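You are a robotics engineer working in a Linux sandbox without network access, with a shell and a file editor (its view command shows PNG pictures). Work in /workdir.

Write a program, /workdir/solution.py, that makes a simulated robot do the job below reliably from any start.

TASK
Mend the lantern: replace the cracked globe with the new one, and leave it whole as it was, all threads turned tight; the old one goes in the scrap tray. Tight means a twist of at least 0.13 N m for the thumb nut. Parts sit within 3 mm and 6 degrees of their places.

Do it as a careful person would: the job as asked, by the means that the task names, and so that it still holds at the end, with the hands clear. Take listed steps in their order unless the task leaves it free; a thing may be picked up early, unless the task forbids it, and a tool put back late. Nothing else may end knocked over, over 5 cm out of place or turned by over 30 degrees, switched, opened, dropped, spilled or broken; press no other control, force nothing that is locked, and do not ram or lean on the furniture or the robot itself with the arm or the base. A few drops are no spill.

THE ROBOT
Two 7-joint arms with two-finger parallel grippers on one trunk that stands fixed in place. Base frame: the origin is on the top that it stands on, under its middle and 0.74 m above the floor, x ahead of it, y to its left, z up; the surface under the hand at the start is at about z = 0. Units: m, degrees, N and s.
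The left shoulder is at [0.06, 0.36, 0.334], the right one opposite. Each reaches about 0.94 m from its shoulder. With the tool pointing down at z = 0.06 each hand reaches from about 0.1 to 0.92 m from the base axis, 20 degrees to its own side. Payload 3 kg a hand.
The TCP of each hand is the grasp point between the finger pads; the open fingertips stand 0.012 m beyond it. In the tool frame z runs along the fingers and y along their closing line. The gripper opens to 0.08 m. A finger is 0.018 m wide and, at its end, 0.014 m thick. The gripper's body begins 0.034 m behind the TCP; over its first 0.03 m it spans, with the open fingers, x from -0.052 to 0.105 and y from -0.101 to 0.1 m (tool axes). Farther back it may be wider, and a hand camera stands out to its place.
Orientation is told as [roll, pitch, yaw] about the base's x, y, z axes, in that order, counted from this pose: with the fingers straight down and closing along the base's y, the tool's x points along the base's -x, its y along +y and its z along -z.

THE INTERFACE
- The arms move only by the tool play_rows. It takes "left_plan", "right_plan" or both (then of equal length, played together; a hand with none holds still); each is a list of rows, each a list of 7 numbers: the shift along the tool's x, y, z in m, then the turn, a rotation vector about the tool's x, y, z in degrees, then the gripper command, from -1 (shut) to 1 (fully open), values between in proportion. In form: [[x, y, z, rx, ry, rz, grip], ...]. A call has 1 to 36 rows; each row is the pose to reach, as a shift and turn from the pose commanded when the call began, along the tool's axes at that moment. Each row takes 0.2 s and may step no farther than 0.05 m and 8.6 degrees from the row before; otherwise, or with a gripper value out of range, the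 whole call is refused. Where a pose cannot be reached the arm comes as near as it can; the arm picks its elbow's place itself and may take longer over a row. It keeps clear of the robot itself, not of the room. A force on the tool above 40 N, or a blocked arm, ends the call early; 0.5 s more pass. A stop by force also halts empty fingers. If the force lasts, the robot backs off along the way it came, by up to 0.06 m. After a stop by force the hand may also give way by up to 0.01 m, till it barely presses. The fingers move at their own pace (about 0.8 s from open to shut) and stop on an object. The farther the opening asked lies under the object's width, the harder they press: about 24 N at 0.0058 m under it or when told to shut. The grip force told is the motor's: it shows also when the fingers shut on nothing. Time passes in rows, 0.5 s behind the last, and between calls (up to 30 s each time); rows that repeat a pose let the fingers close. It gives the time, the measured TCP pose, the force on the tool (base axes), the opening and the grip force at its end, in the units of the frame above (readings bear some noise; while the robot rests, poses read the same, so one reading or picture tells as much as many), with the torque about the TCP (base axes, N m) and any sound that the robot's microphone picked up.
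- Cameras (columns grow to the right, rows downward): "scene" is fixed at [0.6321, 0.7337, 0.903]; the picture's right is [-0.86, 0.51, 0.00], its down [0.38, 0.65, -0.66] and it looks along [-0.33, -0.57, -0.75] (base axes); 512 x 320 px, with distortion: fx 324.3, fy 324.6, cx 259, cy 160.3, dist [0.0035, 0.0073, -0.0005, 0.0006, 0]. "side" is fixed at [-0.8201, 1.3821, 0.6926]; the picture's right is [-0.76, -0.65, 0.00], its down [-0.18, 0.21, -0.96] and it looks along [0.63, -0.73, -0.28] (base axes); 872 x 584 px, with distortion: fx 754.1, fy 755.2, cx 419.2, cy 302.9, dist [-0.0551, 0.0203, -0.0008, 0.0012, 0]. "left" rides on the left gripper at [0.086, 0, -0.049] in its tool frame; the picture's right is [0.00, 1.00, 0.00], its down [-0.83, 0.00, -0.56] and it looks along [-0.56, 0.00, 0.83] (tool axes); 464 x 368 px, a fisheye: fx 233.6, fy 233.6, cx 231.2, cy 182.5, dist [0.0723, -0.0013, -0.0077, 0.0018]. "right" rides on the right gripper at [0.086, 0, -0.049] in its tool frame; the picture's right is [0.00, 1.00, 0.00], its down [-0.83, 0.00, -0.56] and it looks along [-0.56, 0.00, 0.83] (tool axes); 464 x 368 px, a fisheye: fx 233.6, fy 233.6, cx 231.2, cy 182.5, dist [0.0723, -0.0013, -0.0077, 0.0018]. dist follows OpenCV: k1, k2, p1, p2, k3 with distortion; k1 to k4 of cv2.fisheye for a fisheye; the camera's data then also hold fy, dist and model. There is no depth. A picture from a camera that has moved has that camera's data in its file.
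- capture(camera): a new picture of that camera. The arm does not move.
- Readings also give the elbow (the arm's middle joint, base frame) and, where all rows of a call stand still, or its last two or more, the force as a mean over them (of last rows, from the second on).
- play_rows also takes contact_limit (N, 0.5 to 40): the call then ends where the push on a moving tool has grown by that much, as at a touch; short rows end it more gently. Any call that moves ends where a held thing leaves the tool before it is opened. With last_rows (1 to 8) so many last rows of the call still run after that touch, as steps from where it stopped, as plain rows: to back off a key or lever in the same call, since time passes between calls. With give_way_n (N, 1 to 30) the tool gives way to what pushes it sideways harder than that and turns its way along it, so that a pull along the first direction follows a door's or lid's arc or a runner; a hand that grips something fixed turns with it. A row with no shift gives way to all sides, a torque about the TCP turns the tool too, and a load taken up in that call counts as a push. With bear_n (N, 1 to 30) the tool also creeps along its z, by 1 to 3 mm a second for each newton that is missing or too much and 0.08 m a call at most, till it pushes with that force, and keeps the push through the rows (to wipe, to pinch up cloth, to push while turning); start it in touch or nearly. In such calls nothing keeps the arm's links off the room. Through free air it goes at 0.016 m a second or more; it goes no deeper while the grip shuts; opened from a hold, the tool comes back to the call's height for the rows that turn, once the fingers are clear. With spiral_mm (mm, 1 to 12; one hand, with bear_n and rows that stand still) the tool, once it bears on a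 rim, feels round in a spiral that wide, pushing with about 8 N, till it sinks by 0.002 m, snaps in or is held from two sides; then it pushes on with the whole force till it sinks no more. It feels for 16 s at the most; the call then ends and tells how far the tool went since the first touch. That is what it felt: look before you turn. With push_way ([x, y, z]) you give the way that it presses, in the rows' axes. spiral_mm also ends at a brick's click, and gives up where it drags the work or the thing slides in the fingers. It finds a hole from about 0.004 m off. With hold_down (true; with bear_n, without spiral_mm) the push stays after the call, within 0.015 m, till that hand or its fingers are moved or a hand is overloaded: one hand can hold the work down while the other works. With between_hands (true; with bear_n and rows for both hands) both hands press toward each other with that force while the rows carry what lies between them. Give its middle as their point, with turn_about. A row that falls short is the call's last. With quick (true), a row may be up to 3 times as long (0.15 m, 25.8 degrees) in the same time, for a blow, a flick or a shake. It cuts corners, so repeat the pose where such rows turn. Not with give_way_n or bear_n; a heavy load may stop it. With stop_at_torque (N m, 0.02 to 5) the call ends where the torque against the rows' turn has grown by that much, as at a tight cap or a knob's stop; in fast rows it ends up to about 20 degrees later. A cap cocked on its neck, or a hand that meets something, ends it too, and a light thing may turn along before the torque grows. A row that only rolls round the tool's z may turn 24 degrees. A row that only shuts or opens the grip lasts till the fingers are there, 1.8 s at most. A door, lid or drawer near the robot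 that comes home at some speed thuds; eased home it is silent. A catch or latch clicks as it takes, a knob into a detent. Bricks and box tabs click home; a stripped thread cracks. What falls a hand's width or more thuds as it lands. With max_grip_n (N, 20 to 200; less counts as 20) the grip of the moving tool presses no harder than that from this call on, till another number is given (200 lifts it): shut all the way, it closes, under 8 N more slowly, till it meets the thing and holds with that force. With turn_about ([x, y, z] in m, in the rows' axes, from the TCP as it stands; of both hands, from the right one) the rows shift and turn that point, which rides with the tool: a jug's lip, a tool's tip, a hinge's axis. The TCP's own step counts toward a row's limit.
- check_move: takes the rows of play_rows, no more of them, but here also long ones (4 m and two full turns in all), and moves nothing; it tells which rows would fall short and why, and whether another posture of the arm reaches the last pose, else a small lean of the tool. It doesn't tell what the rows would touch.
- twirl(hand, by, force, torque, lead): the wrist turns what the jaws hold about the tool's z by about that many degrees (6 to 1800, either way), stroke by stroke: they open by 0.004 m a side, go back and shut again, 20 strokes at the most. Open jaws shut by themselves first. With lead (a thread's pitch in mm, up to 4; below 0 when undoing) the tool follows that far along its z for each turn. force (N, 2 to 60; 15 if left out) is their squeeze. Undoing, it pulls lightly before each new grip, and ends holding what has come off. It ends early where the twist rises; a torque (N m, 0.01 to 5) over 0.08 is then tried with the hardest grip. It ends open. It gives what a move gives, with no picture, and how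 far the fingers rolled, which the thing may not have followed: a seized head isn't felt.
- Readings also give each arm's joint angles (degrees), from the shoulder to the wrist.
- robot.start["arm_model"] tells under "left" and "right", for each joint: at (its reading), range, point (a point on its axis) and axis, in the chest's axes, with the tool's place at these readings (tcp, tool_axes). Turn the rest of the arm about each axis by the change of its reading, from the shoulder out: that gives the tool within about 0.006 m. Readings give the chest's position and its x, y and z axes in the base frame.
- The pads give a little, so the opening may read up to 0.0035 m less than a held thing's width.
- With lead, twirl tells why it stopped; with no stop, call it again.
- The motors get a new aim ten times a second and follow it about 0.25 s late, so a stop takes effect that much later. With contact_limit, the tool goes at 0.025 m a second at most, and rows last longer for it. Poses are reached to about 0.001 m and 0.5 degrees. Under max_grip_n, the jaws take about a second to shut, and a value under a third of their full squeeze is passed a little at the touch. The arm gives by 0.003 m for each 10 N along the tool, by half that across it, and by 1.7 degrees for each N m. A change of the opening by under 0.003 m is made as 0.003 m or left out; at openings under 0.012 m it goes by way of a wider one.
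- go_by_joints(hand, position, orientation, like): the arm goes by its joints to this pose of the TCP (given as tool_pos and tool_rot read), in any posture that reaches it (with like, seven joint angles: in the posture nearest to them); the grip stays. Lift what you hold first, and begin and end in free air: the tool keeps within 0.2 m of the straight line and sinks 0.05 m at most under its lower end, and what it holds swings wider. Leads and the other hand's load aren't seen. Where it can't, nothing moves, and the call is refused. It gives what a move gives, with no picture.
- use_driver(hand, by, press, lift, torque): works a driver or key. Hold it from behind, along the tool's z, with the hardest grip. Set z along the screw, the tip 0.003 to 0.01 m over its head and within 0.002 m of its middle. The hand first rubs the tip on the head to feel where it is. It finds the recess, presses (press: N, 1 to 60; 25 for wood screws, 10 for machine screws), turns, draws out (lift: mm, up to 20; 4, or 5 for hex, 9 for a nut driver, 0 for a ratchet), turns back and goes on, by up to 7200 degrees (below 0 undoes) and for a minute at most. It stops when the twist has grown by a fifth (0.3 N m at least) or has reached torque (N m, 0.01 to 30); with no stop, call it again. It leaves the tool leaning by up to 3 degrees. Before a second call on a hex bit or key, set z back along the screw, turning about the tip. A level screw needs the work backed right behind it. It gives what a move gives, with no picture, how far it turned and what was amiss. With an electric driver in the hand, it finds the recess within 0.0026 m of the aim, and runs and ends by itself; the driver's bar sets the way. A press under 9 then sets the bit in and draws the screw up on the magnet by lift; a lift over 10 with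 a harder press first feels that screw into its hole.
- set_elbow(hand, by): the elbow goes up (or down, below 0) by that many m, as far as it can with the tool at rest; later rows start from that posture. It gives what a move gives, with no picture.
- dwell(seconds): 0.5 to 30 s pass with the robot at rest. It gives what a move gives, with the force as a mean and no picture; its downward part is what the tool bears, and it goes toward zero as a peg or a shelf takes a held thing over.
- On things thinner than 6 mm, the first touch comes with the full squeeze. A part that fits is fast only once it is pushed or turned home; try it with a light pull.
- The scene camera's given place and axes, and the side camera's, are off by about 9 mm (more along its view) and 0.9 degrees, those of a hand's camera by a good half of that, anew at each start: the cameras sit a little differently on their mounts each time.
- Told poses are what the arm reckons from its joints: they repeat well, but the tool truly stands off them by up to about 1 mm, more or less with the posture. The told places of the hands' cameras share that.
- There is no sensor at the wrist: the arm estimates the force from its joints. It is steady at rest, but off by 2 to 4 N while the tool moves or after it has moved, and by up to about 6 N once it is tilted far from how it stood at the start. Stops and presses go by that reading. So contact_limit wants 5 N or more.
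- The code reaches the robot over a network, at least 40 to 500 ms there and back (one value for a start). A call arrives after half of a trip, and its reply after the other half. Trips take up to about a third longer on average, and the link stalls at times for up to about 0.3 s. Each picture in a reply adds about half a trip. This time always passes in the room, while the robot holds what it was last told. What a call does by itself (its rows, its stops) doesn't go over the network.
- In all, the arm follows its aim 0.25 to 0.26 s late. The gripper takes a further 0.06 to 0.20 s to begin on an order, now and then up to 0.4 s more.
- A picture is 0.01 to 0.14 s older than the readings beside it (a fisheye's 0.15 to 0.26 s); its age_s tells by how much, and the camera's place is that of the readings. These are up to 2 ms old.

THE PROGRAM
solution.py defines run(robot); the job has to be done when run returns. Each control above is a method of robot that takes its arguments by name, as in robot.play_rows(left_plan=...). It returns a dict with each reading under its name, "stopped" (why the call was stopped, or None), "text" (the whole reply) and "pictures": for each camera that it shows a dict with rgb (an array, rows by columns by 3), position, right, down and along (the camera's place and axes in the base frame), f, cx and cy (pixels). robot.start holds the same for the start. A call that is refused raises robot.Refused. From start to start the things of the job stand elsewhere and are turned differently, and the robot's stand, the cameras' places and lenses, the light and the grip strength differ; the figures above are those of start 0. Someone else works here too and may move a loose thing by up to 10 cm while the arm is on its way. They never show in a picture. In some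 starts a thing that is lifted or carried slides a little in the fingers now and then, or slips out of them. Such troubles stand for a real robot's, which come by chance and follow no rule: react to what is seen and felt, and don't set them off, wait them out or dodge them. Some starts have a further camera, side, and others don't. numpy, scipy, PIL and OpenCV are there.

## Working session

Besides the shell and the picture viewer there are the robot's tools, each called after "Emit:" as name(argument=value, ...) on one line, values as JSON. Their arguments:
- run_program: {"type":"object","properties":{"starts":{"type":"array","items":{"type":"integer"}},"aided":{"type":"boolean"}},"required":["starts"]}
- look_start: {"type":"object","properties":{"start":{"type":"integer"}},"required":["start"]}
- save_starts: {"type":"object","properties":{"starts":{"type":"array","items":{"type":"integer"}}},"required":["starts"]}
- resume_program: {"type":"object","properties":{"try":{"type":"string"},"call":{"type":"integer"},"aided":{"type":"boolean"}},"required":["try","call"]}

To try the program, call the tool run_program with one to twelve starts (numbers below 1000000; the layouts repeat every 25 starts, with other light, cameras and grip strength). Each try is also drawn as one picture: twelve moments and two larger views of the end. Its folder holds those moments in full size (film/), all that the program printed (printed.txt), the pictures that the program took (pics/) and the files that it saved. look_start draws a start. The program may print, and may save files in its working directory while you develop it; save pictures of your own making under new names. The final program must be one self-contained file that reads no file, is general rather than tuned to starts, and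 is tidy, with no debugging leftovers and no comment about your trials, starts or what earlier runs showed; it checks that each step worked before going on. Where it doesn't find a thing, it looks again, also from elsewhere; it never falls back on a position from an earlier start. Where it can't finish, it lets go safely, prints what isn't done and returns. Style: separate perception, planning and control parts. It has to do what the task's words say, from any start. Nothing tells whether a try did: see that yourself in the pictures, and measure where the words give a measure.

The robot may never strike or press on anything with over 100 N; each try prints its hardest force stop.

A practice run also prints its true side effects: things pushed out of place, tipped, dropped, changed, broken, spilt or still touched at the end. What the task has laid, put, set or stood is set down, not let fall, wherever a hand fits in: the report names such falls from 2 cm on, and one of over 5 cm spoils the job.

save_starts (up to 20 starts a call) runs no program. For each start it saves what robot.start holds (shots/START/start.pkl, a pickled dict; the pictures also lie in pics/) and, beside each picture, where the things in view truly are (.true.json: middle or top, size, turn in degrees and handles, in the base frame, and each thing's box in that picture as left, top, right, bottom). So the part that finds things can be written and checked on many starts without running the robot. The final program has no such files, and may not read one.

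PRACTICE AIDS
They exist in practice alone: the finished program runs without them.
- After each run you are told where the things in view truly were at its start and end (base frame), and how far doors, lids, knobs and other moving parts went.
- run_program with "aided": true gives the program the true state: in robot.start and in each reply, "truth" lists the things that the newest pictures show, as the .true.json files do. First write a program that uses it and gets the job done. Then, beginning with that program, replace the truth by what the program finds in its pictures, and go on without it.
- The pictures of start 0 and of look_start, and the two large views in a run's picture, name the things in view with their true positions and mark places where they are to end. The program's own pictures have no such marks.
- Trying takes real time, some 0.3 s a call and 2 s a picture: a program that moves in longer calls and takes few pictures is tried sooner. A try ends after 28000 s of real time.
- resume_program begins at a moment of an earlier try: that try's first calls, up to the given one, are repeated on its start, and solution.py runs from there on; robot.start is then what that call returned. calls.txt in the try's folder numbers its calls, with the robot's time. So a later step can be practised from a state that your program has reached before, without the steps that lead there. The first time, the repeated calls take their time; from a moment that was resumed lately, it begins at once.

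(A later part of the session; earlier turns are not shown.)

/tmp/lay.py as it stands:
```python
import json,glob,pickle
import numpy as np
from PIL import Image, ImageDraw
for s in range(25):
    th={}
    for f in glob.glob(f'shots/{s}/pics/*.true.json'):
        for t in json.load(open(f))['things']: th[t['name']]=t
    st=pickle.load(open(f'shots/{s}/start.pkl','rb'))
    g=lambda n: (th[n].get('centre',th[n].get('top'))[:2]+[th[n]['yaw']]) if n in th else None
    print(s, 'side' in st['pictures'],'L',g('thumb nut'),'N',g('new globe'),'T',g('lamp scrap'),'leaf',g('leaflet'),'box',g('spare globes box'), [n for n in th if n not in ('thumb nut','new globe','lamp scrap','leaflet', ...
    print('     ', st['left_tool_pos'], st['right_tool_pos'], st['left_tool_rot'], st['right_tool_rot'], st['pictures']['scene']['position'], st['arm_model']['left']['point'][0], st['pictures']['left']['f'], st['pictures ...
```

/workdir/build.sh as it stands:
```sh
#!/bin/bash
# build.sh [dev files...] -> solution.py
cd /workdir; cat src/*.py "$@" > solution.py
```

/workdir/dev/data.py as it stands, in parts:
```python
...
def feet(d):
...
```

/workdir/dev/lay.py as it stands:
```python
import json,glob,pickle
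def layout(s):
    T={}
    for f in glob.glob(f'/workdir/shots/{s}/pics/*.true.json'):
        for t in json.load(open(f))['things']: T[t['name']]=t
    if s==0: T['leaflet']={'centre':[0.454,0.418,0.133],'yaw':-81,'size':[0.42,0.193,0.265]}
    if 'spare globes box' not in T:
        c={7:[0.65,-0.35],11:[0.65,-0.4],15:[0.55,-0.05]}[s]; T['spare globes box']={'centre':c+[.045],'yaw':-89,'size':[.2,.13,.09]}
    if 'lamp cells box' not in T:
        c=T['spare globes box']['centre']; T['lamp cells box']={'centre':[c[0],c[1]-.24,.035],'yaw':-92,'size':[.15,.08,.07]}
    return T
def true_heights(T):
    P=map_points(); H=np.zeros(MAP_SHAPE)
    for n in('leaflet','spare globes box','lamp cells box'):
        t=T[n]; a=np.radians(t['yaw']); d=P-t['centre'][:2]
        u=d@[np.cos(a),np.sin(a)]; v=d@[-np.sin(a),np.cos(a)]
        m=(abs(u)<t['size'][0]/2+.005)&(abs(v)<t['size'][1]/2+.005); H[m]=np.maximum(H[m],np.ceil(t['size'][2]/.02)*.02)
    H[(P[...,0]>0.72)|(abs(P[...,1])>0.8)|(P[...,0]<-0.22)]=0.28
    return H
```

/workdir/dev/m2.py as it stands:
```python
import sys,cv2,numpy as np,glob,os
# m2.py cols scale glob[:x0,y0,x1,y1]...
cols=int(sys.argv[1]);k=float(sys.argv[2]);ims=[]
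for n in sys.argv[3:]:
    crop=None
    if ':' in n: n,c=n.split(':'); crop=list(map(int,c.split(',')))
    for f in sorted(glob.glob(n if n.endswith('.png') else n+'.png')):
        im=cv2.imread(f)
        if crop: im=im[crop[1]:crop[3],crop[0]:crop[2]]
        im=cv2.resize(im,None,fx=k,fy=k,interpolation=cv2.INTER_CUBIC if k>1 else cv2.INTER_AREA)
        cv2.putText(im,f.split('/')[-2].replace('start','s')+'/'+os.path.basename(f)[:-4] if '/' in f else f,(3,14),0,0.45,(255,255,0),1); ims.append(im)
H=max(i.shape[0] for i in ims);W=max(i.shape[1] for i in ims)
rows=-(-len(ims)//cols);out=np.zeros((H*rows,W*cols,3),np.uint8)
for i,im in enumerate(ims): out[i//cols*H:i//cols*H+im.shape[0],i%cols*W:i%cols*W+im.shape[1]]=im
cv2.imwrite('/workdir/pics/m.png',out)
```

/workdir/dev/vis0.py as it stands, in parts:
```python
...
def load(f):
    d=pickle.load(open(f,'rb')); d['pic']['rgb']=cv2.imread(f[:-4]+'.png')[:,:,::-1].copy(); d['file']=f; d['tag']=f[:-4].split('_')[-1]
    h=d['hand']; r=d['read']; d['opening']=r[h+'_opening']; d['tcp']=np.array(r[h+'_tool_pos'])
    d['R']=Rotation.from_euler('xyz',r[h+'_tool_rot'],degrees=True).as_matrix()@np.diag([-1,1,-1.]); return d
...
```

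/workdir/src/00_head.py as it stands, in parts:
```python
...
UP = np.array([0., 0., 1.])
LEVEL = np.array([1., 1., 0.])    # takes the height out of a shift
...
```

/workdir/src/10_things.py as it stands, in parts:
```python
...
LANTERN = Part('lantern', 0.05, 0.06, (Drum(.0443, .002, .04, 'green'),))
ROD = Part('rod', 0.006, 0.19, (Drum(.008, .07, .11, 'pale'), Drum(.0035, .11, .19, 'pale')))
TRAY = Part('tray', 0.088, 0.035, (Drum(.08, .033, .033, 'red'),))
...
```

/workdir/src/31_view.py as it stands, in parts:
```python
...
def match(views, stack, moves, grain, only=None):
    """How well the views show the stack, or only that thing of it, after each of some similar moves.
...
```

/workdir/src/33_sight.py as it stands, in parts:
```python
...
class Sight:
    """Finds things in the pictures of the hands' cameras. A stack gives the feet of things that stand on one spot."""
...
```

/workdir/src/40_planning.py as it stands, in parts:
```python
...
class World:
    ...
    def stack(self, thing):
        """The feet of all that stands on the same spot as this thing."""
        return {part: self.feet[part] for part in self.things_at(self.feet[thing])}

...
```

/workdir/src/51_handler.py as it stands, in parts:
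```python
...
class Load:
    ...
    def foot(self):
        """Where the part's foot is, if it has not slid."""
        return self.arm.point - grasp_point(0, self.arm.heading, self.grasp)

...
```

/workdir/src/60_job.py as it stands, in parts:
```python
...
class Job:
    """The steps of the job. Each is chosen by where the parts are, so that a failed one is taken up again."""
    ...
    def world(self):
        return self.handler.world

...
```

```bash
cd /workdir/dev && sed -i 's/\[REFLECTOR\]\*(q is OLD_GLOBE and/[REFLECTOR]*bool(q is OLD_GLOBE and/' mock.py && export OMP_NUM_THREADS=1 OPENBLAS_NUM_THREADS=1; (timeout 560 python3 mock.py 0 0 5 0 2 3 4 6 7 9 10 11 &  timeout 560 python3 mock.py 0 0 1 8 18 22 12 13 14 15; wait)
```

```text
5 cpu 39 t 683 nut -34 spots 5 takes 10 The lantern is mended. []
1 cpu 51 t 695 nut -34 spots 5 takes 11 The lantern is mended. []
0 cpu 43 t 682 nut -34 spots 5 takes 10 The lantern is mended. []
2 cpu 36 t 663 nut -34 spots 5 takes 10 The lantern is mended. []
8 cpu 75 t 814 nut -34 spots 5 takes 10 The lantern is mended. []
3 cpu 36 t 683 nut -34 spots 5 takes 10 The lantern is mended. []
4 cpu 40 t 625 nut -34 spots 5 takes 10 The lantern is mended. ['the way of the left hand is not free', 'the way of the left hand is not free']
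18 cpu 69 t 715 nut -34 spots 0 takes 11 The lantern is mended. []
22 cpu 40 t 700 nut -34 spots 5 takes 11 The lantern is mended. []
6 cpu 44 t 655 nut -34 spots 5 takes 10 The lantern is mended. []
7 cpu 30 t 750 nut -34 spots 5 takes 10 The lantern is mended. []
12 cpu 38 t 644 nut -34 spots 5 takes 10 The lantern is mended. []
13 cpu 89 t 699 nut -34 spots 0 takes 11 The lantern is mended. []
9 cpu 99 t 691 nut -34 spots 0 takes 10 The lantern is mended. []
14 cpu 35 t 671 nut -34 spots 5 takes 10 The lantern is mended. []
10 cpu 33 t 652 nut -34 spots 5 takes 10 The lantern is mended. []
11 cpu 28 t 647 nut -34 spots 5 takes 10 The lantern is mended. []
15 cpu 80 t 682 nut -34 spots 5 takes 10 The lantern is mended. []
```

```bash
cd /workdir && cat > dev/watch.py <<'EOF'
# dev harness: the real program, with a log that compares its estimates with the truth (when aided)
import pickle,builtins,traceback
SPY=None
def print(*a,echo=None):
    t=' '.join(map(str,a))
    with open('log.txt','a') as f: builtins.print(f'{SPY.calls:4d} {SPY.last["time_s"]:6.0f}',t,file=f)
    if echo or echo is None and (t.startswith('  ') and not t.startswith('   ') or t.startswith(('Not done','The lantern'))): builtins.print(SPY.calls,t[:200])
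NAMES={'thumb nut':'thumb nut','hood':'lantern hood','guard':'wire guard','reflector':'lantern reflector','new globe':'new globe','cracked globe':'cracked globe','lantern':'lantern base','rod':'lantern base','tray':'scrap tray'}
class Spy:
    def __init__(s,robot):
        s.r=robot; s.Refused=robot.Refused; s.start=s.last=robot.start; s.truth={}; s.seen=set(); s.n=s.calls=0; s.job=None; s.file=''; s.note(robot.start)
    def note(s,rep):
        t=rep.get('truth')
        if t:
            t=t['things'] if isinstance(t,dict) else t; s.seen={x['name'] for x in t}
            for x in t: s.truth[x['name']]=x
    def __getattr__(s,name):
        def f(**kw):
            s.calls+=1; rep=getattr(s.r,name)(**kw); s.note(rep)
            if rep.get('stopped'): print('      [stop]',name,rep['stopped'][:110])
            if rep.get('heard'): print('      [heard]',rep['heard'])
            if name=='capture':
                c=kw['camera']; s.n+=1; fs=[x.name for x in traceback.extract_stack()]; H=s.job.handler
                tag=next((t for t,k in(('survey','look_round'),('seek','seek'),('held','right_load'),('preview','preview'),('lift','lift'),('stroke','wind_up'),('left','leave'),('look','approach')) if k in fs),'x')
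                s.file=f'p{s.n:03d}_{c[0]}_{tag}'; pic=rep['pictures'][c]; cv2.imwrite(s.file+'.png',pic['rgb'][:,:,::-1])
                meta=dict(feet={k.name:v for k,v in H.world.feet.items()},part=H.load and H.load.part.name,load=H.load and {k.name:v+H.load.foot() for k,v in H.load.stack.items()})
                pickle.dump(dict(pic={k:v for k,v in pic.items() if k!='rgb'},truth=dict(s.truth),seen=s.seen,hand=c,meta=meta,read={k:v for k,v in s.last.items() if k not in('pictures','truth','text','arm_model')}),open(s.file+'.pkl','wb'))
                for p,g in H.world.feet.items():
                    f=true_foot(p); t=s.truth.get(NAMES[p.name],{})
                    if f is not None and NAMES[p.name] in s.seen and p is not ROD and (np.linalg.norm(f-g)>(.012 if p is TRAY else .007) or t.get('tilt',0)>2): print('      [truth]',s.file,p.name,'off',mm(f-g),'tilt',t.get('tilt'))
            else: s.last=rep
            return rep
        return f
def mm(v): return (np.asarray(v)*1e3).round(1).tolist()
def true_foot(part):
    t=SPY.truth.get(NAMES[part.name])
    if t is None: return None
    c=np.array(t['centre'],float)
    if part is TRAY: return c*LEVEL
    if part in(LANTERN,ROD):
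        a=np.radians(t['yaw']); return np.array([c[0]-.003*np.cos(a),c[1]-.003*np.sin(a),0])
    return c-part.height/2*UP
def wrap(cls,name,after,before=None):
    old=getattr(cls,name)
    def new(s,*a,**k):
        b=before and before(s,*a,**k); r=old(s,*a,**k); after(s,r,b,*a,**k); return r
    setattr(cls,name,new)
def yaws():
    T=SPY.truth
    return f"base {T['lantern base']['yaw']} nut {T['thumb nut']['yaw']} rel {(T['thumb nut']['yaw']-T['lantern base']['yaw'])%360} z {T['thumb nut']['centre'][2]}" if 'thumb nut' in T and 'lantern base' in T else ''
_find=Sight.find
def find(views,stack,shifts,others=(),grain='fine'):
    r=_find(views,stack,shifts,others,grain); p=min(stack,key=lambda p:stack[p][2]); f=true_foot(p); top=max(stack,key=lambda q:stack[q][2]+q.height*(q is not ROD))
    print('      find',SPY.file,p.name,len(stack),*(['NONE'] if r is None else ['shift',mm(r),'q',match(views,stack,r[None],grain)[0].round(2),'top',match(views,stack,r[None],grain,top)[0].round(2),'err',f is not None and mm((stack[p]+r-f)[:2])])); return r
Sight.find=staticmethod(find)
_hold=Sight.hold
def hold(view,stack):
    r=_hold(view,stack); p=next(iter(stack)); f=true_foot(p)
    print('      hold',SPY.file,p.name,mm(r[0]),'lean',round(r[1],1),'true',f is not None and (mm(f-stack[p]),SPY.truth[NAMES[p.name]]['tilt'])); return r
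Sight.hold=staticmethod(hold)
wrap(Handler,'approach',lambda *a:0,lambda s,part,plan:print('    ',plan.hand,'tilt',plan.grasp.tilt,'hd',plan.heading,'goal',plan.goal is not None and plan.goal.round(2),'merit',round(plan.merit,1)))
wrap(Handler,'lower',lambda s,r,b,point,beneath:print('      down',mm(s.load.arm.point-point),'force',s.load.arm.force))
wrap(Thread,'stroke',lambda s,r,b,turn,pressed=False:print('      stroke',round(turn),'undone',round(s.undone),'twist',round(r,2),'before:',yaws()))
wrap(Thread,'undo',lambda s,r,b:print('    undone',round(s.undone),yaws()))
wrap(Thread,'tighten',lambda s,r,b:print('    tight',round(s.undone),'from',b,'to',yaws(),echo=bool(SPY.truth)),lambda s:yaws())
wrap(Job,'look_over',lambda s,r,b:print('    spots',{p.name:f[:2].round(2).tolist() for p,f in s.spots.items()}))
def run(robot):
    global SPY
    SPY=Spy(robot); SPY.job=Job(SPY)
    try: SPY.job.run()
    except Exception: print('CRASH',traceback.format_exc()[-900:],echo=True)
EOF
./build.sh dev/watch.py && python3 -c "import solution" && cat pics/mock_0_4.txt | head -30
```

```text
find the things and mend the lantern
undo the thumb nut
  the way of the left hand is not free
take off the thumb nut
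   left tilt 0 hd 45.0 goal [0.33 0.03 0.  ] merit 5.5
take off the hood
   left tilt 0 hd 30.0 goal [ 0.39 -0.33  0.  ] merit 3.8
take off the guard
   left tilt 75 hd 120.0 goal [0.24 0.3  0.  ] merit 0.3
take off the cracked globe
   left tilt 75 hd 195.0 goal [ 0.33 -0.18  0.  ] merit 1.0
put on the new globe
   left tilt 75 hd 172.5 goal [ 0.15 -0.02  0.05] merit -0.1
put on the reflector
   left tilt 75 hd 240.0 goal [ 0.15 -0.02  0.12] merit 1.0
put the cracked globe in the tray
   left tilt 0 hd 60.0 goal [ 0.16 -0.19  0.  ] merit 5.7
put on the guard
   left tilt 75 hd 120.0 goal [ 0.15 -0.02  0.05] merit 0.6
put on the hood
   left tilt 0 hd 135.0 goal [ 0.15 -0.02  0.14] merit 3.4
put on the thumb nut
   left tilt 0 hd 150.0 goal [ 0.15 -0.02  0.18] merit 5.5
tighten the thumb nut
  the way of the left hand is not free
The lantern is mended.
```

Emit:
run_program(starts=[0,2,5,7,10,11,12,14], aided=true)

```text
start 0: the program ran to its end; ended at 1041 s after 636 calls; force stops 0; side effects: none; picture: runs/028_start0/film.png
truly, at the start (base frame, m): lantern base middle [0.187, -0.039, 0.095], turned -124.0 degrees; new globe middle [0.224, 0.122, 0.035], turned -163.0 degrees; lantern reflector middle [0.189, -0.037, 0.126], turned -124.0 degrees; wire guard middle [0.189, -0.037, 0.101], turned -124.0 degrees; lantern hood middle [0.189, -0.037, 0.158], turned -124.0 degrees; thumb nut middle [0.189, -0.037, 0.186], turned -124.0 degrees; cracked globe middle [0.189, -0.037, 0.087], turned -124.0 degrees; lamp scrap top [0.339, -0.261, 0.004], turned -59.0 degrees; spare globes box middle [0.6, -0.15, 0.045], turned -89.0 degrees; lamp cells box middle [0.6, -0.39, 0.035], turned -92.0 degrees
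truly, at the end (base frame, m): lantern base middle [0.18, -0.033, 0.095], turned -114.0 degrees; new globe middle [0.181, -0.03, 0.087], turned -174.0 degrees; lantern reflector middle [0.182, -0.03, 0.125], turned -72.0 degrees; wire guard middle [0.182, -0.03, 0.101], turned -114.0 degrees; lantern hood middle [0.182, -0.03, 0.158], turned -117.0 degrees; thumb nut middle [0.182, -0.03, 0.186], turned 100.0 degrees; cracked globe middle [0.348, -0.269, 0.039], turned 16.0 degrees; lamp scrap top [0.339, -0.261, 0.004], turned -59.0 degrees
631     tight -50 from base -104.0 nut 133.0 rel 237.0 z 0.193 to base -114.0 nut 100.0 rel 214.0 z 0.186
636 The lantern is mended.

start 2: the program ran to its end; ended at 1258 s after 755 calls; force stops 0; side effects: none; picture: runs/028_start2/film.png
truly, at the start (base frame, m): lantern base middle [0.339, -0.225, 0.095], turned -148.0 degrees; new globe middle [0.132, -0.17, 0.035], turned -170.0 degrees; lantern reflector middle [0.341, -0.223, 0.126], turned -148.0 degrees; wire guard middle [0.341, -0.223, 0.101], turned -148.0 degrees; lantern hood middle [0.341, -0.223, 0.158], turned -148.0 degrees; thumb nut middle [0.341, -0.223, 0.186], turned -148.0 degrees; cracked globe middle [0.341, -0.223, 0.087], turned -148.0 degrees; lamp scrap top [0.312, -0.461, 0.004], turned 47.0 degrees; leaflet middle [0.573, -0.068, 0.133], turned -87.0 degrees; scrap tray middle [0.312, -0.461, 0.018], turned 47.0 degrees; spare globes box middle [0.65, -0.4, 0.045], turned -89.0 degrees
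truly, at the end (base frame, m): lantern base middle [0.339, -0.225, 0.095], turned -145.0 degrees; new globe middle [0.341, -0.223, 0.087], turned -127.0 degrees; lantern reflector middle [0.39, 0.089, 0.074], turned -86.0 degrees; wire guard middle [0.148, -0.541, 0.048], turned -134.0 degrees; lantern hood middle [0.448, -0.601, 0.018], turned -140.0 degrees; thumb nut middle [0.331, -0.093, 0.01], turned 122.0 degrees; cracked globe middle [0.39, 0.09, 0.035], turned -85.0 degrees; lamp scrap top [0.312, -0.461, 0.004], turned 47.0 degrees
289   the lantern is not to be seen past the new globe
322   the lantern is not to be seen past the new globe
357   the lantern is not to be seen past the new globe
394   the lantern is not to be seen past the new globe
429   the lantern is not to be seen past the new globe
458   the lantern is not to be seen past the new globe
492   the lantern is not to be seen past the new globe
527   the lantern is not to be seen past the new globe
564   the lantern is not to be seen past the new globe
583   the new globe does not go down
618   the lantern is not to be seen past the new globe
633   the new globe does not go down
670   the lantern is not to be seen past the new globe
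707   the lantern is not to be seen past the new globe
746   the lantern is not to be seen past the new globe
755 Not done: put down the new globe

start 5: the program ran to its end; ended at 1651 s after 1013 calls; force stops 0; side effects: none; picture: runs/028_start5/film.png
truly, at the start (base frame, m): lantern base middle [0.286, 0.316, 0.095], turned -99.0 degrees; new globe middle [0.224, 0.132, 0.035], turned 171.0 degrees; lantern reflector middle [0.286, 0.319, 0.126], turned -99.0 degrees; wire guard middle [0.286, 0.319, 0.101], turned -99.0 degrees; lantern hood middle [0.286, 0.319, 0.158], turned -99.0 degrees; thumb nut middle [0.286, 0.319, 0.186], turned -99.0 degrees; cracked globe middle [0.286, 0.319, 0.087], turned -99.0 degrees; lamp scrap top [0.194, -0.158, 0.004], turned -65.0 degrees; leaflet middle [0.524, 0.435, 0.133], turned -77.0 degrees; spare globes box middle [0.65, 0.0, 0.045], turned -89.0 degrees
truly, at the end (base frame, m): lantern base middle [0.265, 0.331, 0.095], turned -124.0 degrees; new globe middle [0.267, 0.333, 0.087], turned 117.0 degrees; lantern reflector middle [0.267, 0.333, 0.125], turned -140.0 degrees; wire guard middle [0.267, 0.333, 0.1], turned -122.0 degrees; lantern hood middle [0.267, 0.333, 0.158], turned -125.0 degrees; thumb nut middle [0.266, 0.333, 0.186], turned 1.0 degrees; cracked globe middle [0.197, -0.174, 0.039], turned -104.0 degrees
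206   the right hand did not get there: None
261   the thumb nut does not go down
361   the lantern is not to be seen past the new globe
400   the lantern is not to be seen past the new globe
435   the lantern is not to be seen past the new globe
472   the lantern is not to be seen past the new globe
509   the lantern is not to be seen past the new globe
547   the lantern is not to be seen past the new globe
1010     tight -82 from base -90.0 nut 62.0 rel 152.0 z 0.193 to base -124.0 nut 1.0 rel 125.0 z 0.186
1013 The lantern is mended.

start 7: the program ran to its end; ended at 1430 s after 965 calls; force stops 0; side effects: none; picture: runs/028_start7/film.png
truly, at the start (base frame, m): lantern base middle [0.163, -0.228, 0.095], turned -24.0 degrees; new globe middle [0.281, -0.263, 0.035], turned -132.0 degrees; lantern reflector middle [0.16, -0.227, 0.126], turned -24.0 degrees; wire guard middle [0.16, -0.227, 0.101], turned -24.0 degrees; lantern hood middle [0.16, -0.227, 0.158], turned -24.0 degrees; thumb nut middle [0.16, -0.227, 0.186], turned -24.0 degrees; cracked globe middle [0.16, -0.227, 0.087], turned -24.0 degrees; lamp scrap top [0.285, -0.449, 0.004], turned 140.0 degrees; leaflet middle [0.561, 0.131, 0.133], turned -71.0 degrees; scrap tray middle [0.285, -0.449, 0.018], turned 140.0 degrees
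truly, at the end (base frame, m): lantern base middle [0.167, -0.225, 0.095], turned -35.0 degrees; new globe middle [0.165, -0.223, 0.087], turned -147.0 degrees; lantern reflector middle [0.165, -0.224, 0.125], turned -34.0 degrees; wire guard middle [0.165, -0.224, 0.1], turned -40.0 degrees; lantern hood middle [0.165, -0.224, 0.158], turned 165.0 degrees; thumb nut middle [0.164, -0.224, 0.186], turned -85.0 degrees; cracked globe middle [0.301, -0.458, 0.039], turned -20.0 degrees; lamp scrap top [0.285, -0.449, 0.004], turned 140.0 degrees
280   the way of the left hand is not free
289   the thumb nut does not come off
360   the way of the left hand is not free
418   the guard has slipped out of the fingers
960   the left hand did not get there: None
965 The lantern is mended.

start 10: the program ran to its end; ended at 1385 s after 805 calls; force stops 0; side effects: none; picture: runs/028_start10/film.png
truly, at the start (base frame, m): lantern base middle [0.179, 0.098, 0.095], turned -153.0 degrees; new globe middle [0.131, -0.081, 0.035], turned -10.0 degrees; wire guard middle [0.181, 0.099, 0.101], turned -153.0 degrees; lantern hood middle [0.181, 0.099, 0.158], turned -153.0 degrees; thumb nut middle [0.181, 0.099, 0.186], turned -153.0 degrees; cracked globe middle [0.181, 0.099, 0.087], turned -153.0 degrees; lamp scrap top [0.218, -0.263, 0.004], turned -127.0 degrees; leaflet middle [0.588, 0.44, 0.133], turned -82.0 degrees; lamp cells box middle [0.65, -0.34, 0.035], turned -92.0 degrees; spare globes box middle [0.65, -0.1, 0.045], turned -89.0 degrees
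truly, at the end (base frame, m): lantern base middle [0.184, 0.097, 0.095], turned -137.0 degrees; new globe middle [0.186, 0.098, 0.087], turned -8.0 degrees; lantern reflector middle [0.186, 0.099, 0.126], turned -110.0 degrees; wire guard middle [0.565, -0.36, 0.035], turned -87.0 degrees; lantern hood middle [0.45, -0.028, 0.018], turned -144.0 degrees; thumb nut middle [0.3, 0.032, 0.01], turned 99.0 degrees; cracked globe middle [0.212, -0.271, 0.039], turned 167.0 degrees; lamp scrap top [0.218, -0.263, 0.004], turned -127.0 degrees
230   the left hand did not get there: stopped in row 13 (left hand): the held thing left the tool; the commanded pose is now the measured one
295   the guard is nowhere to be seen
396   the tray has been moved
416   the left hand did not get there: stopped in row 10 (left hand): the held thing left the tool; the commanded pose is now the measured one
469   the tray has been moved
490   the way of the left hand is not free
531   the cracked globe does not go down
548   the cracked globe does not go down
598   the guard is not to be seen
659   the guard is nowhere to be seen
665   the guard is not to be seen
694   the left arm did not get to its posture: None
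729   the guard is nowhere to be seen
735   the guard is not to be seen
797   the guard is nowhere to be seen
803   the guard is not to be seen
805 Not done: look for the guard; put on the guard; put on the hood; put on the thumb nut; tighten the thumb nut

start 11: the program ran to its end; ended at 1338 s after 726 calls; force stops 0; side effects: none; picture: runs/028_start11/film.png
truly, at the start (base frame, m): lantern base middle [0.325, -0.247, 0.095], turned -65.0 degrees; new globe middle [0.183, -0.146, 0.035], turned -74.0 degrees; lantern reflector middle [0.324, -0.244, 0.126], turned -65.0 degrees; wire guard middle [0.324, -0.244, 0.101], turned -65.0 degrees; lantern hood middle [0.324, -0.244, 0.158], turned -65.0 degrees; thumb nut middle [0.324, -0.244, 0.186], turned -65.0 degrees; cracked globe middle [0.324, -0.244, 0.087], turned -65.0 degrees; lamp scrap top [0.246, -0.45, 0.004], turned -85.0 degrees; leaflet middle [0.553, 0.024, 0.133], turned -88.0 degrees; scrap tray middle [0.246, -0.45, 0.018], turned -85.0 degrees
truly, at the end (base frame, m): lantern base middle [0.325, -0.247, 0.095], turned -66.0 degrees; new globe middle [0.204, -0.136, 0.035], turned -71.0 degrees; lantern reflector middle [0.45, -0.421, 0.074], turned -97.0 degrees; wire guard middle [0.18, -0.601, 0.048], turned -66.0 degrees; lantern hood middle [0.362, 0.06, 0.018], turned -66.0 degrees; thumb nut middle [0.361, -0.091, 0.01], turned -176.0 degrees; cracked globe middle [0.45, -0.42, 0.035], turned -96.0 degrees; lamp scrap top [0.246, -0.45, 0.004], turned -85.0 degrees
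286   the lantern is not to be seen past the new globe
307   the right hand did not get there: stopped in row 5 (right hand): the held thing left the tool; the commanded pose is now the measured one
342   the lantern has been moved
365   the right hand did not get there: stopped in row 4 (right hand): the held thing left the tool; the commanded pose is now the measured one
392   the lantern has been moved
427   the lantern is not to be seen past the new globe
460   the lantern is not to be seen past the new globe
495   the lantern is not to be seen past the new globe
530   the lantern is not to be seen past the new globe
563   the lantern is not to be seen past the new globe
596   the lantern is not to be seen past the new globe
617   the right hand did not get there: stopped in row 5 (right hand): the held thing left the tool; the commanded pose is now the measured one
656   the lantern is not to be seen past the new globe
695   the lantern is not to be seen past the new globe
720   the right hand did not get there: stopped in row 6 (right hand): the held thing left the tool; the commanded pose is now the measured one
726 Not done: look for the new globe; put on the new globe; put on the reflector; put the cracked globe in the tray; put on the guard; put on the hood; put on the thumb nut; tighten the thumb nut

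start 12: the program ran to its end; ended at 1147 s after 725 calls; force stops 0; side effects: none; picture: runs/028_start12/film.png
truly, at the start (base frame, m): lantern base middle [0.106, 0.137, 0.095], turned -134.0 degrees; new globe middle [0.173, -0.004, 0.035], turned 137.0 degrees; lantern reflector middle [0.108, 0.139, 0.126], turned -134.0 degrees; wire guard middle [0.108, 0.139, 0.101], turned -134.0 degrees; lantern hood middle [0.108, 0.139, 0.158], turned -134.0 degrees; thumb nut middle [0.108, 0.139, 0.186], turned -134.0 degrees; cracked globe middle [0.108, 0.139, 0.087], turned -134.0 degrees; lamp scrap top [0.16, -0.164, 0.004], turned -113.0 degrees; leaflet middle [0.511, 0.472, 0.133], turned -95.0 degrees; spare globes box middle [0.6, -0.05, 0.045], turned -89.0 degrees
truly, at the end (base frame, m): lantern base middle [0.107, 0.136, 0.095], turned -132.0 degrees; new globe middle [0.158, 0.063, 0.028], turned -176.0 degrees; lantern reflector middle [0.389, -0.06, 0.074], turned -43.0 degrees; wire guard middle [0.21, 0.33, 0.048], turned -132.0 degrees; lantern hood middle [0.389, -0.18, 0.018], turned -132.0 degrees; thumb nut middle [0.329, 0.151, 0.01], turned 135.0 degrees; cracked globe middle [0.39, -0.059, 0.035], turned -42.0 degrees; lamp scrap top [0.16, -0.164, 0.004], turned -113.0 degrees
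276   the right hand did not get there: stopped in row 9 (right hand): the held thing left the tool; the commanded pose is now the measured one
338   the new globe is nowhere to be seen
341   the new globe is not to be seen
355   the right arm did not get to its posture: None
403   the new globe is nowhere to be seen
406   the new globe is not to be seen
467   the new globe is nowhere to be seen
470   the new globe is not to be seen
528   the new globe is nowhere to be seen
531   the new globe is not to be seen
590   the new globe is nowhere to be seen
593   the new globe is not to be seen
652   the new globe is nowhere to be seen
655   the new globe is not to be seen
719   the new globe is nowhere to be seen
722   the new globe is not to be seen
725 Not done: look for the new globe; put on the new globe; put on the reflector; put the cracked globe in the tray; put on the guard; put on the hood; put on the thumb nut; tighten the thumb nut

start 14: the program ran to its end; ended at 1312 s after 781 calls; force stops 0; side effects: none; picture: runs/028_start14/film.png
truly, at the start (base frame, m): lantern base middle [0.125, 0.143, 0.095], turned -97.0 degrees; new globe middle [0.141, -0.032, 0.035], turned -145.0 degrees; wire guard middle [0.125, 0.146, 0.101], turned -97.0 degrees; lantern hood middle [0.125, 0.146, 0.158], turned -97.0 degrees; thumb nut middle [0.125, 0.146, 0.186], turned -97.0 degrees; cracked globe middle [0.125, 0.146, 0.087], turned -97.0 degrees; lamp scrap top [0.255, -0.236, 0.004], turned -101.0 degrees; leaflet middle [0.444, 0.378, 0.133], turned -94.0 degrees; spare globes box middle [0.6, -0.15, 0.045], turned -89.0 degrees
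truly, at the end (base frame, m): lantern base middle [0.114, 0.159, 0.095], turned -58.0 degrees; new globe middle [0.223, -0.019, 0.028], turned -75.0 degrees; lantern reflector middle [0.48, -0.09, 0.074], turned 153.0 degrees; wire guard middle [0.091, -0.149, 0.048], turned -32.0 degrees; lantern hood middle [0.241, 0.27, 0.018], turned -59.0 degrees; thumb nut middle [0.302, 0.089, 0.01], turned 152.0 degrees; cracked globe middle [0.48, -0.09, 0.035], turned 153.0 degrees; lamp scrap top [0.255, -0.236, 0.004], turned -101.0 degrees
239   the left hand did not get there: stopped in row 5 (left hand): the held thing left the tool; the commanded pose is now the measured one
327   the lantern is not to be seen past the new globe
364   the lantern is not to be seen past the new globe
403   the lantern is not to be seen past the new globe
442   the lantern is not to be seen past the new globe
477   the lantern is not to be seen past the new globe
514   the lantern is not to be seen past the new globe
556   the lantern is not to be seen past the new globe
592   the lantern is not to be seen past the new globe
626   the lantern is not to be seen past the new globe
662   the lantern is not to be seen past the new globe
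698   the lantern is not to be seen past the new globe
735   the lantern is not to be seen past the new globe
770   the lantern is not to be seen past the new globe
777   the new globe has slipped out of the fingers
781 Not done: look for the new globe; put on the new globe; put on the reflector; put the cracked globe in the tray; put on the guard; put on the hood; put on the thumb nut; tighten the thumb nut
```

```bash
cd /workdir && grep -A22 'put on the new globe' runs/028_start2/log.txt | head -34 | cut -c1-150; grep -h 'preview' runs/028_start0/log.txt | cut -c1-150; python3 dev/m2.py 5 0.62 $(ls runs/028_start2/p*_preview.png | head -5) $(ls runs/028_start14/p*_preview.png | head -5) $(ls runs/028_start0/p*_preview.png | tail -10)
```

```text
 263    461 put on the new globe
 263    461      right tilt 75 hd 232.5 goal [ 0.34 -0.22  0.05] merit 1.0
 267    468       find p042_r_look new globe 1 shift [2.8, 3.1, -1.3] q 0.59 top 0.59 err [3.4, 1.5]
 269    470       find p043_r_look new globe 1 shift [-0.8, -0.1, -1.0] q 0.47 top 0.47 err [2.6, 1.4]
 277    484       find p044_r_preview lantern 2 NONE
 279    487       find p045_r_preview lantern 2 NONE
 281    489       find p046_r_preview lantern 2 NONE
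 283    491       find p047_r_preview lantern 2 NONE
 285    494       find p048_r_preview lantern 2 NONE
 287    496       find p049_r_preview lantern 2 NONE
 289    498       find p050_r_preview lantern 2 NONE
 289    498   the lantern is not to be seen past the new globe
 289    498 put down the new globe
 293    504       hold p051_r_held new globe [0.9, -0.9, 0.1] lean -0.1 true ([-1.2, -1.9, 0.2], 0)
 298    516       [stop] play_rows stopped in row 9 (right hand): the force on the tool changed by as much as was asked; the commanded pose now l
 298    519       down [0.5, -0.4, 0.3] force [-1.4 -3.7  1.6]
 301    521       find p052_r_left new globe 1 shift [0.5, -0.6, -0.9] q 0.46 top 0.46 err [2.1, 0.8]
 302    524 put on the new globe
 302    524      right tilt 75 hd 232.5 goal [ 0.34 -0.22  0.05] merit 1.5
 304    527       find p053_r_look new globe 1 shift [1.0, -3.1, -1.3] q 0.48 top 0.48 err [3.1, -2.3]
 306    529       find p054_r_look new globe 1 shift [-0.8, 3.4, -0.7] q 0.5 top 0.5 err [2.3, 1.1]
 312    541       find p055_r_preview lantern 2 NONE
 314    544       find p056_r_preview lantern 2 NONE
 316    546       find p057_r_preview lantern 2 NONE
 318    549       find p058_r_preview lantern 2 NONE
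 320    551       find p059_r_preview lantern 2 NONE
 322    553       find p060_r_preview lantern 2 NONE
 322    553   the lantern is not to be seen past the new globe
 322    553 put down the new globe
 326    559       hold p061_r_held new globe [0.9, -0.5, -0.1] lean -0.6 true ([-1.3, -2.0, -0.1], 0)
 331    571       [stop] play_rows stopped in row 9 (right hand): the force on the tool changed by as much as was asked; the commanded pose now l
 331    574       down [-0.1, 0.2, -0.1] force [-0.3 -3.8  3.7]
 334    577       find p062_r_left new globe 1 shift [0.1, -0.1, -1.0] q 0.46 top 0.46 err [1.4, 0.9]
 335    579 put on the new globe
 294    518       find p044_r_preview lantern 2 shift [-1.0, 0.8, -0.3] q 0.5 top 0.09 err [1.1, 2.0]
 320    563       find p049_r_preview lantern 3 shift [0.8, 0.6, -0.2] q 0.39 top 0.51 err [2.4, 2.1]
 349    619       find p054_l_preview tray 1 shift [7.4, -8.2, -5.9] q 0.69 top 0.69 err [7.4, -7.6]
 375    657       find p059_l_preview lantern 4 shift [-2.2, -1.7, 0.3] q 0.56 top 0.6 err [0.0, 0.7]
 405    711       find p064_r_preview lantern 5 shift [0.6, 0.8, 0.6] q 0.56 top 0.57 err [0.5, 1.7]
 429    750       find p069_r_preview lantern 6 shift [0.2, 0.0, 0.3] q 0.64 top 0.71 err [0.5, 1.2]
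```

View /workdir/pics/m.png

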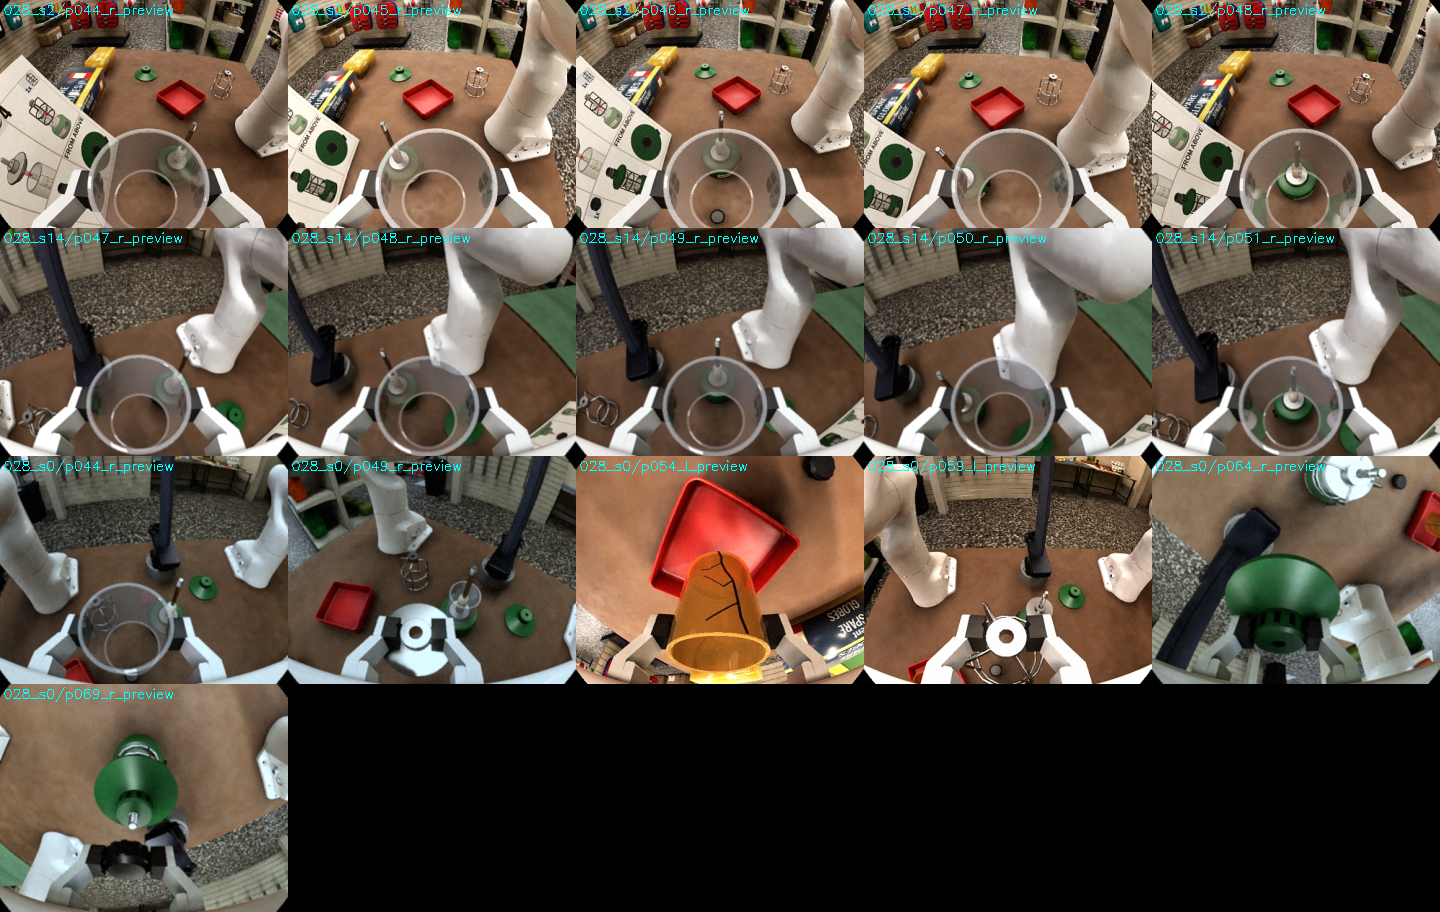

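```bash
cd /workdir && f(){ awk -v a=$2 -v b=$3 '$1>=a && $1<=b' runs/028_start$1/log.txt | sed 's/the commanded pose.*//; s/the force on the tool changed by as much as was asked/force/; s/play_rows stopped in //' | cut -c1-140; echo ---; }; f 5 196 275; f 7 268 300; f 7 355 362;  f 7 405 440; f 7 940 965
```

```text
 197    328       find p029_r_stroke lantern 7 shift [0.1, -0.5, 0.2] q 0.57 top 0.56 err [-1.2, -0.3]
 203    337       stroke 130 undone 2160 twist 0.05 before: base -90.0 nut -134.0 rel 316.0 z 0.193
 205    339       find p030_r_stroke lantern 7 shift [0.1, 0.8, -0.1] q 0.56 top 0.51 err [-1.0, 0.5]
 206    341   the right hand did not get there: None
 208    344 undo the thumb nut
 208    344      right tilt 0 hd 15.0 goal False merit 5.2
 212    349       find p031_r_look lantern 7 shift [-0.2, 0.4, -0.6] q 0.68 top 0.58 err [-1.2, 0.9]
 217    358       find p032_r_stroke lantern 7 shift [0.1, -0.2, 0.1] q 0.62 top 0.55 err [-1.1, 0.7]
 221    365       stroke 110 undone 2270 twist 0.15 before: base -90.0 nut -19.0 rel 71.0 z 0.193
 223    367       find p033_r_stroke lantern 7 shift [-0.3, -0.8, 0.1] q 0.6 top 0.56 err [-1.4, -0.1]
 229    376       stroke 110 undone 2380 twist 0.11 before: base -90.0 nut 86.0 rel 176.0 z 0.193
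 231    378       find p034_r_stroke lantern 7 shift [-0.0, 0.5, -0.1] q 0.62 top 0.56 err [-1.4, 0.4]
 236    386       stroke 30 undone 2410 twist 0.01 before: base -90.0 nut 117.0 rel 207.0 z 0.193
 239    388       find p035_r_left lantern 7 shift [-0.5, 0.1, -0.4] q 0.66 top 0.66 err [-1.9, 0.5]
 240    391     undone 2410 base -90.0 nut 117.0 rel 207.0 z 0.193
 240    391 take off the thumb nut
 240    391      right tilt 0 hd 315.0 goal [0.33 0.21 0.  ] merit 4.8
 242    393       find p036_r_look lantern 7 shift [0.0, -0.0, -0.3] q 0.67 top 0.67 err [-1.9, 0.5]
 249    403       find p037_r_lift lantern 6 shift [-0.1, -0.1, -0.5] q 0.66 top 0.79 err [-2.0, 0.4]
 252    407       hold p038_r_held thumb nut [-1.1, -1.9, 0.0] lean 0.0 true ([-0.1, -1.8, -0.1], 0)
 257    420       [stop] row 5 (right hand): force; 
 258    422       [stop] row 6 (right hand): force; 
 259    424       [stop] row 6 (right hand): force; 
 260    426       [stop] row 5 (right hand): force; 
 261    428       [stop] row 6 (right hand): force; 
 261    430   the thumb nut does not go down
 261    430 put down the thumb nut
 264    433       hold p039_r_held thumb nut [-1.8, -2.0, -3.9] lean 0.0 true ([-0.4, -1.6, -4.0], 0)
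 271    442       [stop] row 10 (right hand): force; 
 271    444       down [0.9, -0.3, 0.3] force [ 1.1 -1.3  1. ]
 274    447       find p040_r_left thumb nut 1 shift [1.9, -0.4, 0.9] q 0.61 top 0.61 err [-0.1, -0.4]
 275    450 take off the hood
 275    450      right tilt 0 hd 315.0 goal [ 0.42 -0.18  0.  ] merit 2.3
---
 271    392       stroke 90 undone 2330 twist 0.05 before: base -21.0 nut -127.0 rel 254.0 z 0.193
 273    394       find p039_l_stroke lantern 7 shift [0.1, -0.0, 0.1] q 0.6 top 0.55 err [1.3, 0.3]
 279    403       stroke 80 undone 2410 twist -0.04 before: base -21.0 nut -46.0 rel 335.0 z 0.193
 280    404   the way of the left hand is not free
 281    406 take off the thumb nut
 281    406      left tilt 0 hd 105.0 goal [ 0.33 -0.06  0.  ] merit 3.2
 283    408       find p040_l_look lantern 7 shift [-0.6, 0.0, -0.2] q 0.68 top 0.61 err [0.7, 0.3]
 288    416       [truth] p041_l_lift cracked globe off [0.1, -0.4, 14.0] tilt 0
 288    416       [truth] p041_l_lift reflector off [1.1, -1.4, 13.5] tilt 0
 288    416       [truth] p041_l_lift guard off [0.1, -1.4, 14.5] tilt 0
 288    416       [truth] p041_l_lift hood off [0.1, -1.4, 14.0] tilt 0
 288    416       find p041_l_lift lantern 6 shift [0.7, 0.2, 14.0] q 0.65 top 0.8 err [0.4, 0.5]
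 289    419   the thumb nut does not come off
 291    424 undo the thumb nut
 291    424      left tilt 0 hd 105.0 goal False merit 3.3
 295    430       find p042_l_look lantern 7 shift [0.1, -0.1, -0.5] q 0.69 top 0.59 err [0.8, 0.3]
 300    437       find p043_l_stroke lantern 7 shift [0.6, 0.1, -0.2] q 0.62 top 0.58 err [1.4, 0.4]
---
 359    519       stroke 90 undone 2410 twist -0.06 before: base -21.0 nut -38.0 rel 343.0 z 0.193
 360    520   the way of the left hand is not free
 361    521 take off the thumb nut
 361    521      left tilt 0 hd 105.0 goal [ 0.33 -0.06  0.  ] merit 3.5
---
 405    600       find p058_l_look lantern 5 shift [1.0, -0.9, 0.2] q 0.51 top 0.62 err [1.5, -0.1]
 413    614       hold p059_l_held guard [0.3, -0.0, -0.4] lean 0.1 true ([0.1, -1.4, 0.9], 0)
 415    616       [stop] row 28 (left hand): the held thing left the tool; 
 415    616       [heard] thud
 418    627       [stop] row 9 (left hand): force; 
 418    630   the guard has slipped out of the fingers
 420    638 look for the guard
 427    650       find p060_r_seek guard 1 shift [0.5, -2.0, -0.1] q 0.66 top 0.66 err [1.5, -1.0]
 427    650 take off the cracked globe
 427    650      right tilt 75 hd 247.5 goal [0.24 0.   0.  ] merit 1.4
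 431    659       find p061_r_look lantern 4 shift [0.7, -0.2, 0.5] q 0.64 top 0.83 err [2.3, -0.3]
 433    661       find p062_r_look lantern 4 shift [-0.1, -0.3, 0.2] q 0.61 top 0.68 err [2.1, -0.5]
---
 943   1400       stroke -8 undone -160 twist 0.1 before: base -33.0 nut -70.0 rel 323.0 z 0.186
 944   1400       [truth] p142_l_stroke tray off [-17.9, 9.3, 0.0] tilt 0
 944   1400       find p142_l_stroke lantern 7 shift [2.7, -0.8, 0.4] q 0.63 top 0.53 err [1.2, 1.3]
 950   1409       stroke -8 undone -168 twist 0.14 before: base -34.0 nut -78.0 rel 316.0 z 0.186
 951   1409       [truth] p143_l_stroke tray off [-17.9, 9.3, 0.0] tilt 0
 951   1409       find p143_l_stroke lantern 7 shift [0.2, -0.1, 0.4] q 0.63 top 0.54 err [1.3, 1.1]
 958   1418       stroke -8 undone -176 twist 0.17 before: base -35.0 nut -85.0 rel 310.0 z 0.186
 960   1421   the left hand did not get there: None
 965   1430 The lantern is mended.
---
```

```bash
cd /workdir && f(){ awk -v a=$2 -v b=$3 '$1>=a && $1<=b' runs/028_start$1/log.txt | grep -v survey | sed 's/the commanded pose.*//; s/the force on the tool changed by as much as was asked/force/; s/play_rows stopped in //' | cut -c1-140; echo ---; }; f 10 218 240; f 10 385 420;  f 12 266 282; f 14 230 250; f 14 770 781; grep -h heard runs/028_*/log.txt | cut -c1-100 | head -20
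```

```text
 223    374       find p035_l_look lantern 5 shift [1.8, 0.2, 0.2] q 0.51 top 0.54 err [1.3, -0.3]
 230    385       [stop] row 13 (left hand): the held thing left the tool; 
 230    385       [heard] thud
 230    388   the left hand did not get there: stopped in row 13 (left hand): the held thing left the tool; 
 231    390 look for the guard
 234    395       [truth] p036_l_seek guard off [175.0, -150.0, -13.5] tilt 105
 234    395       find p036_l_seek guard 1 NONE
---
 388    688       [truth] p070_l_look guard off [175.0, -150.0, -13.5] tilt 105
 388    688       find p070_l_look cracked globe 1 shift [0.2, 0.2, -0.7] q 0.83 top 0.83 err [1.4, -1.0]
 390    690       [truth] p071_l_look guard off [175.0, -150.0, -13.5] tilt 105
 390    690       find p071_l_look cracked globe 1 shift [-0.7, 0.2, -0.9] q 0.9 top 0.9 err [0.7, -0.8]
 396    704       [truth] p072_l_preview guard off [175.0, -150.0, -13.5] tilt 105
 396    704       find p072_l_preview tray 1 shift [30.6, 40.7, -0.3] q 0.68 top 0.68 err [32.2, 37.4]
 396    704   the tray has been moved
 396    704 put down the cracked globe
 399    710       [truth] p073_l_held guard off [175.0, -150.0, -13.5] tilt 105
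 399    710       hold p073_l_held cracked globe [-2.0, 0.7, -0.1] lean -0.9 true ([-3.7, 1.2, -0.7], 0)
 404    722       [stop] row 6 (left hand): force; 
 404    724       down [0.2, -0.3, 0.8] force [-3.3  1.4  2.1]
 407    726       [truth] p074_l_left guard off [175.0, -150.0, -13.5] tilt 105
 407    726       find p074_l_left cracked globe 1 shift [-0.3, -0.5, -0.9] q 0.91 top 0.91 err [1.3, -1.3]
 408    729 put the cracked globe in the tray
 408    729      left tilt -25 hd 330.0 goal [ 0.25 -0.23  0.  ] merit -0.7
 410    735       [truth] p075_l_look guard off [175.0, -150.0, -13.5] tilt 105
 410    735       find p075_l_look cracked globe 1 shift [0.4, 0.1, -0.9] q 0.9 top 0.9 err [1.8, -1.3]
 412    738       [truth] p076_l_look guard off [175.0, -150.0, -13.5] tilt 105
 412    738       find p076_l_look cracked globe 1 shift [-0.0, 0.0, -0.6] q 0.95 top 0.95 err [1.7, -1.3]
 416    744       [stop] row 10 (left hand): the held thing left the tool; 
 416    744       [heard] thud
 416    746   the left hand did not get there: stopped in row 10 (left hand): the held thing left the tool; 
 417    748 look for the cracked globe
---
 266    432       find p041_r_left cracked globe 2 shift [0.0, 0.4, 0.5] q 0.69 top 0.73 err [0.0, -0.6]
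 267    434 put on the new globe
 267    434      right tilt 75 hd 202.5 goal [0.11 0.14 0.05] merit 0.7
 270    438       find p042_r_look new globe 1 shift [-0.4, -3.8, -1.0] q 0.47 top 0.47 err [0.0, -3.4]
 272    441       find p043_r_look new globe 1 shift [2.3, 3.7, 0.3] q 0.45 top 0.45 err [2.3, 0.3]
 276    446       [stop] row 9 (right hand): the held thing left the tool; 
 276    446       [heard] thud
 276    449   the right hand did not get there: stopped in row 9 (right hand): the held thing left the tool; 
 278    454 look for the new globe
 281    457       [truth] p044_r_seek new globe off [-17.3, 66.7, -7.0] tilt 90
 281    457       find p044_r_seek new globe 1 NONE
---
 234    403       find p035_l_look lantern 5 shift [-0.4, -1.8, 0.0] q 0.51 top 0.62 err [-0.6, -1.5]
 239    411       [stop] row 5 (left hand): the held thing left the tool; 
 239    412   the left hand did not get there: stopped in row 5 (left hand): the held thing left the tool; 
 240    414 look for the guard
 248    429       find p036_r_seek lantern 5 shift [0.7, 1.5, 0.4] q 0.4 top 0.5 err [0.2, 0.0]
 248    429 take off the guard
 248    429      left tilt 75 hd 142.5 goal [ 0.09 -0.15  0.  ] merit -0.7
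---
 770   1283       find p189_r_preview lantern 2 NONE
 770   1283   the lantern is not to be seen past the new globe
 770   1283 put down the new globe
 774   1288       hold p190_r_held new globe [0.0, 1.2, -0.3] lean 0.2 true ([-0.2, 0.1, -0.7], 0)
 776   1290       [stop] row 27 (right hand): the held thing left the tool; 
 777   1296       [stop] row 11 (right hand): force; 
 777   1299   the new globe has slipped out of the fingers
 781   1312 Not done: look for the new globe; put on the new globe; put on the reflector; put the cracked globe in the tray; put on the guar
---
 230    385       [heard] thud
 416    744       [heard] thud
 276    446       [heard] thud
 415    616       [heard] thud
```

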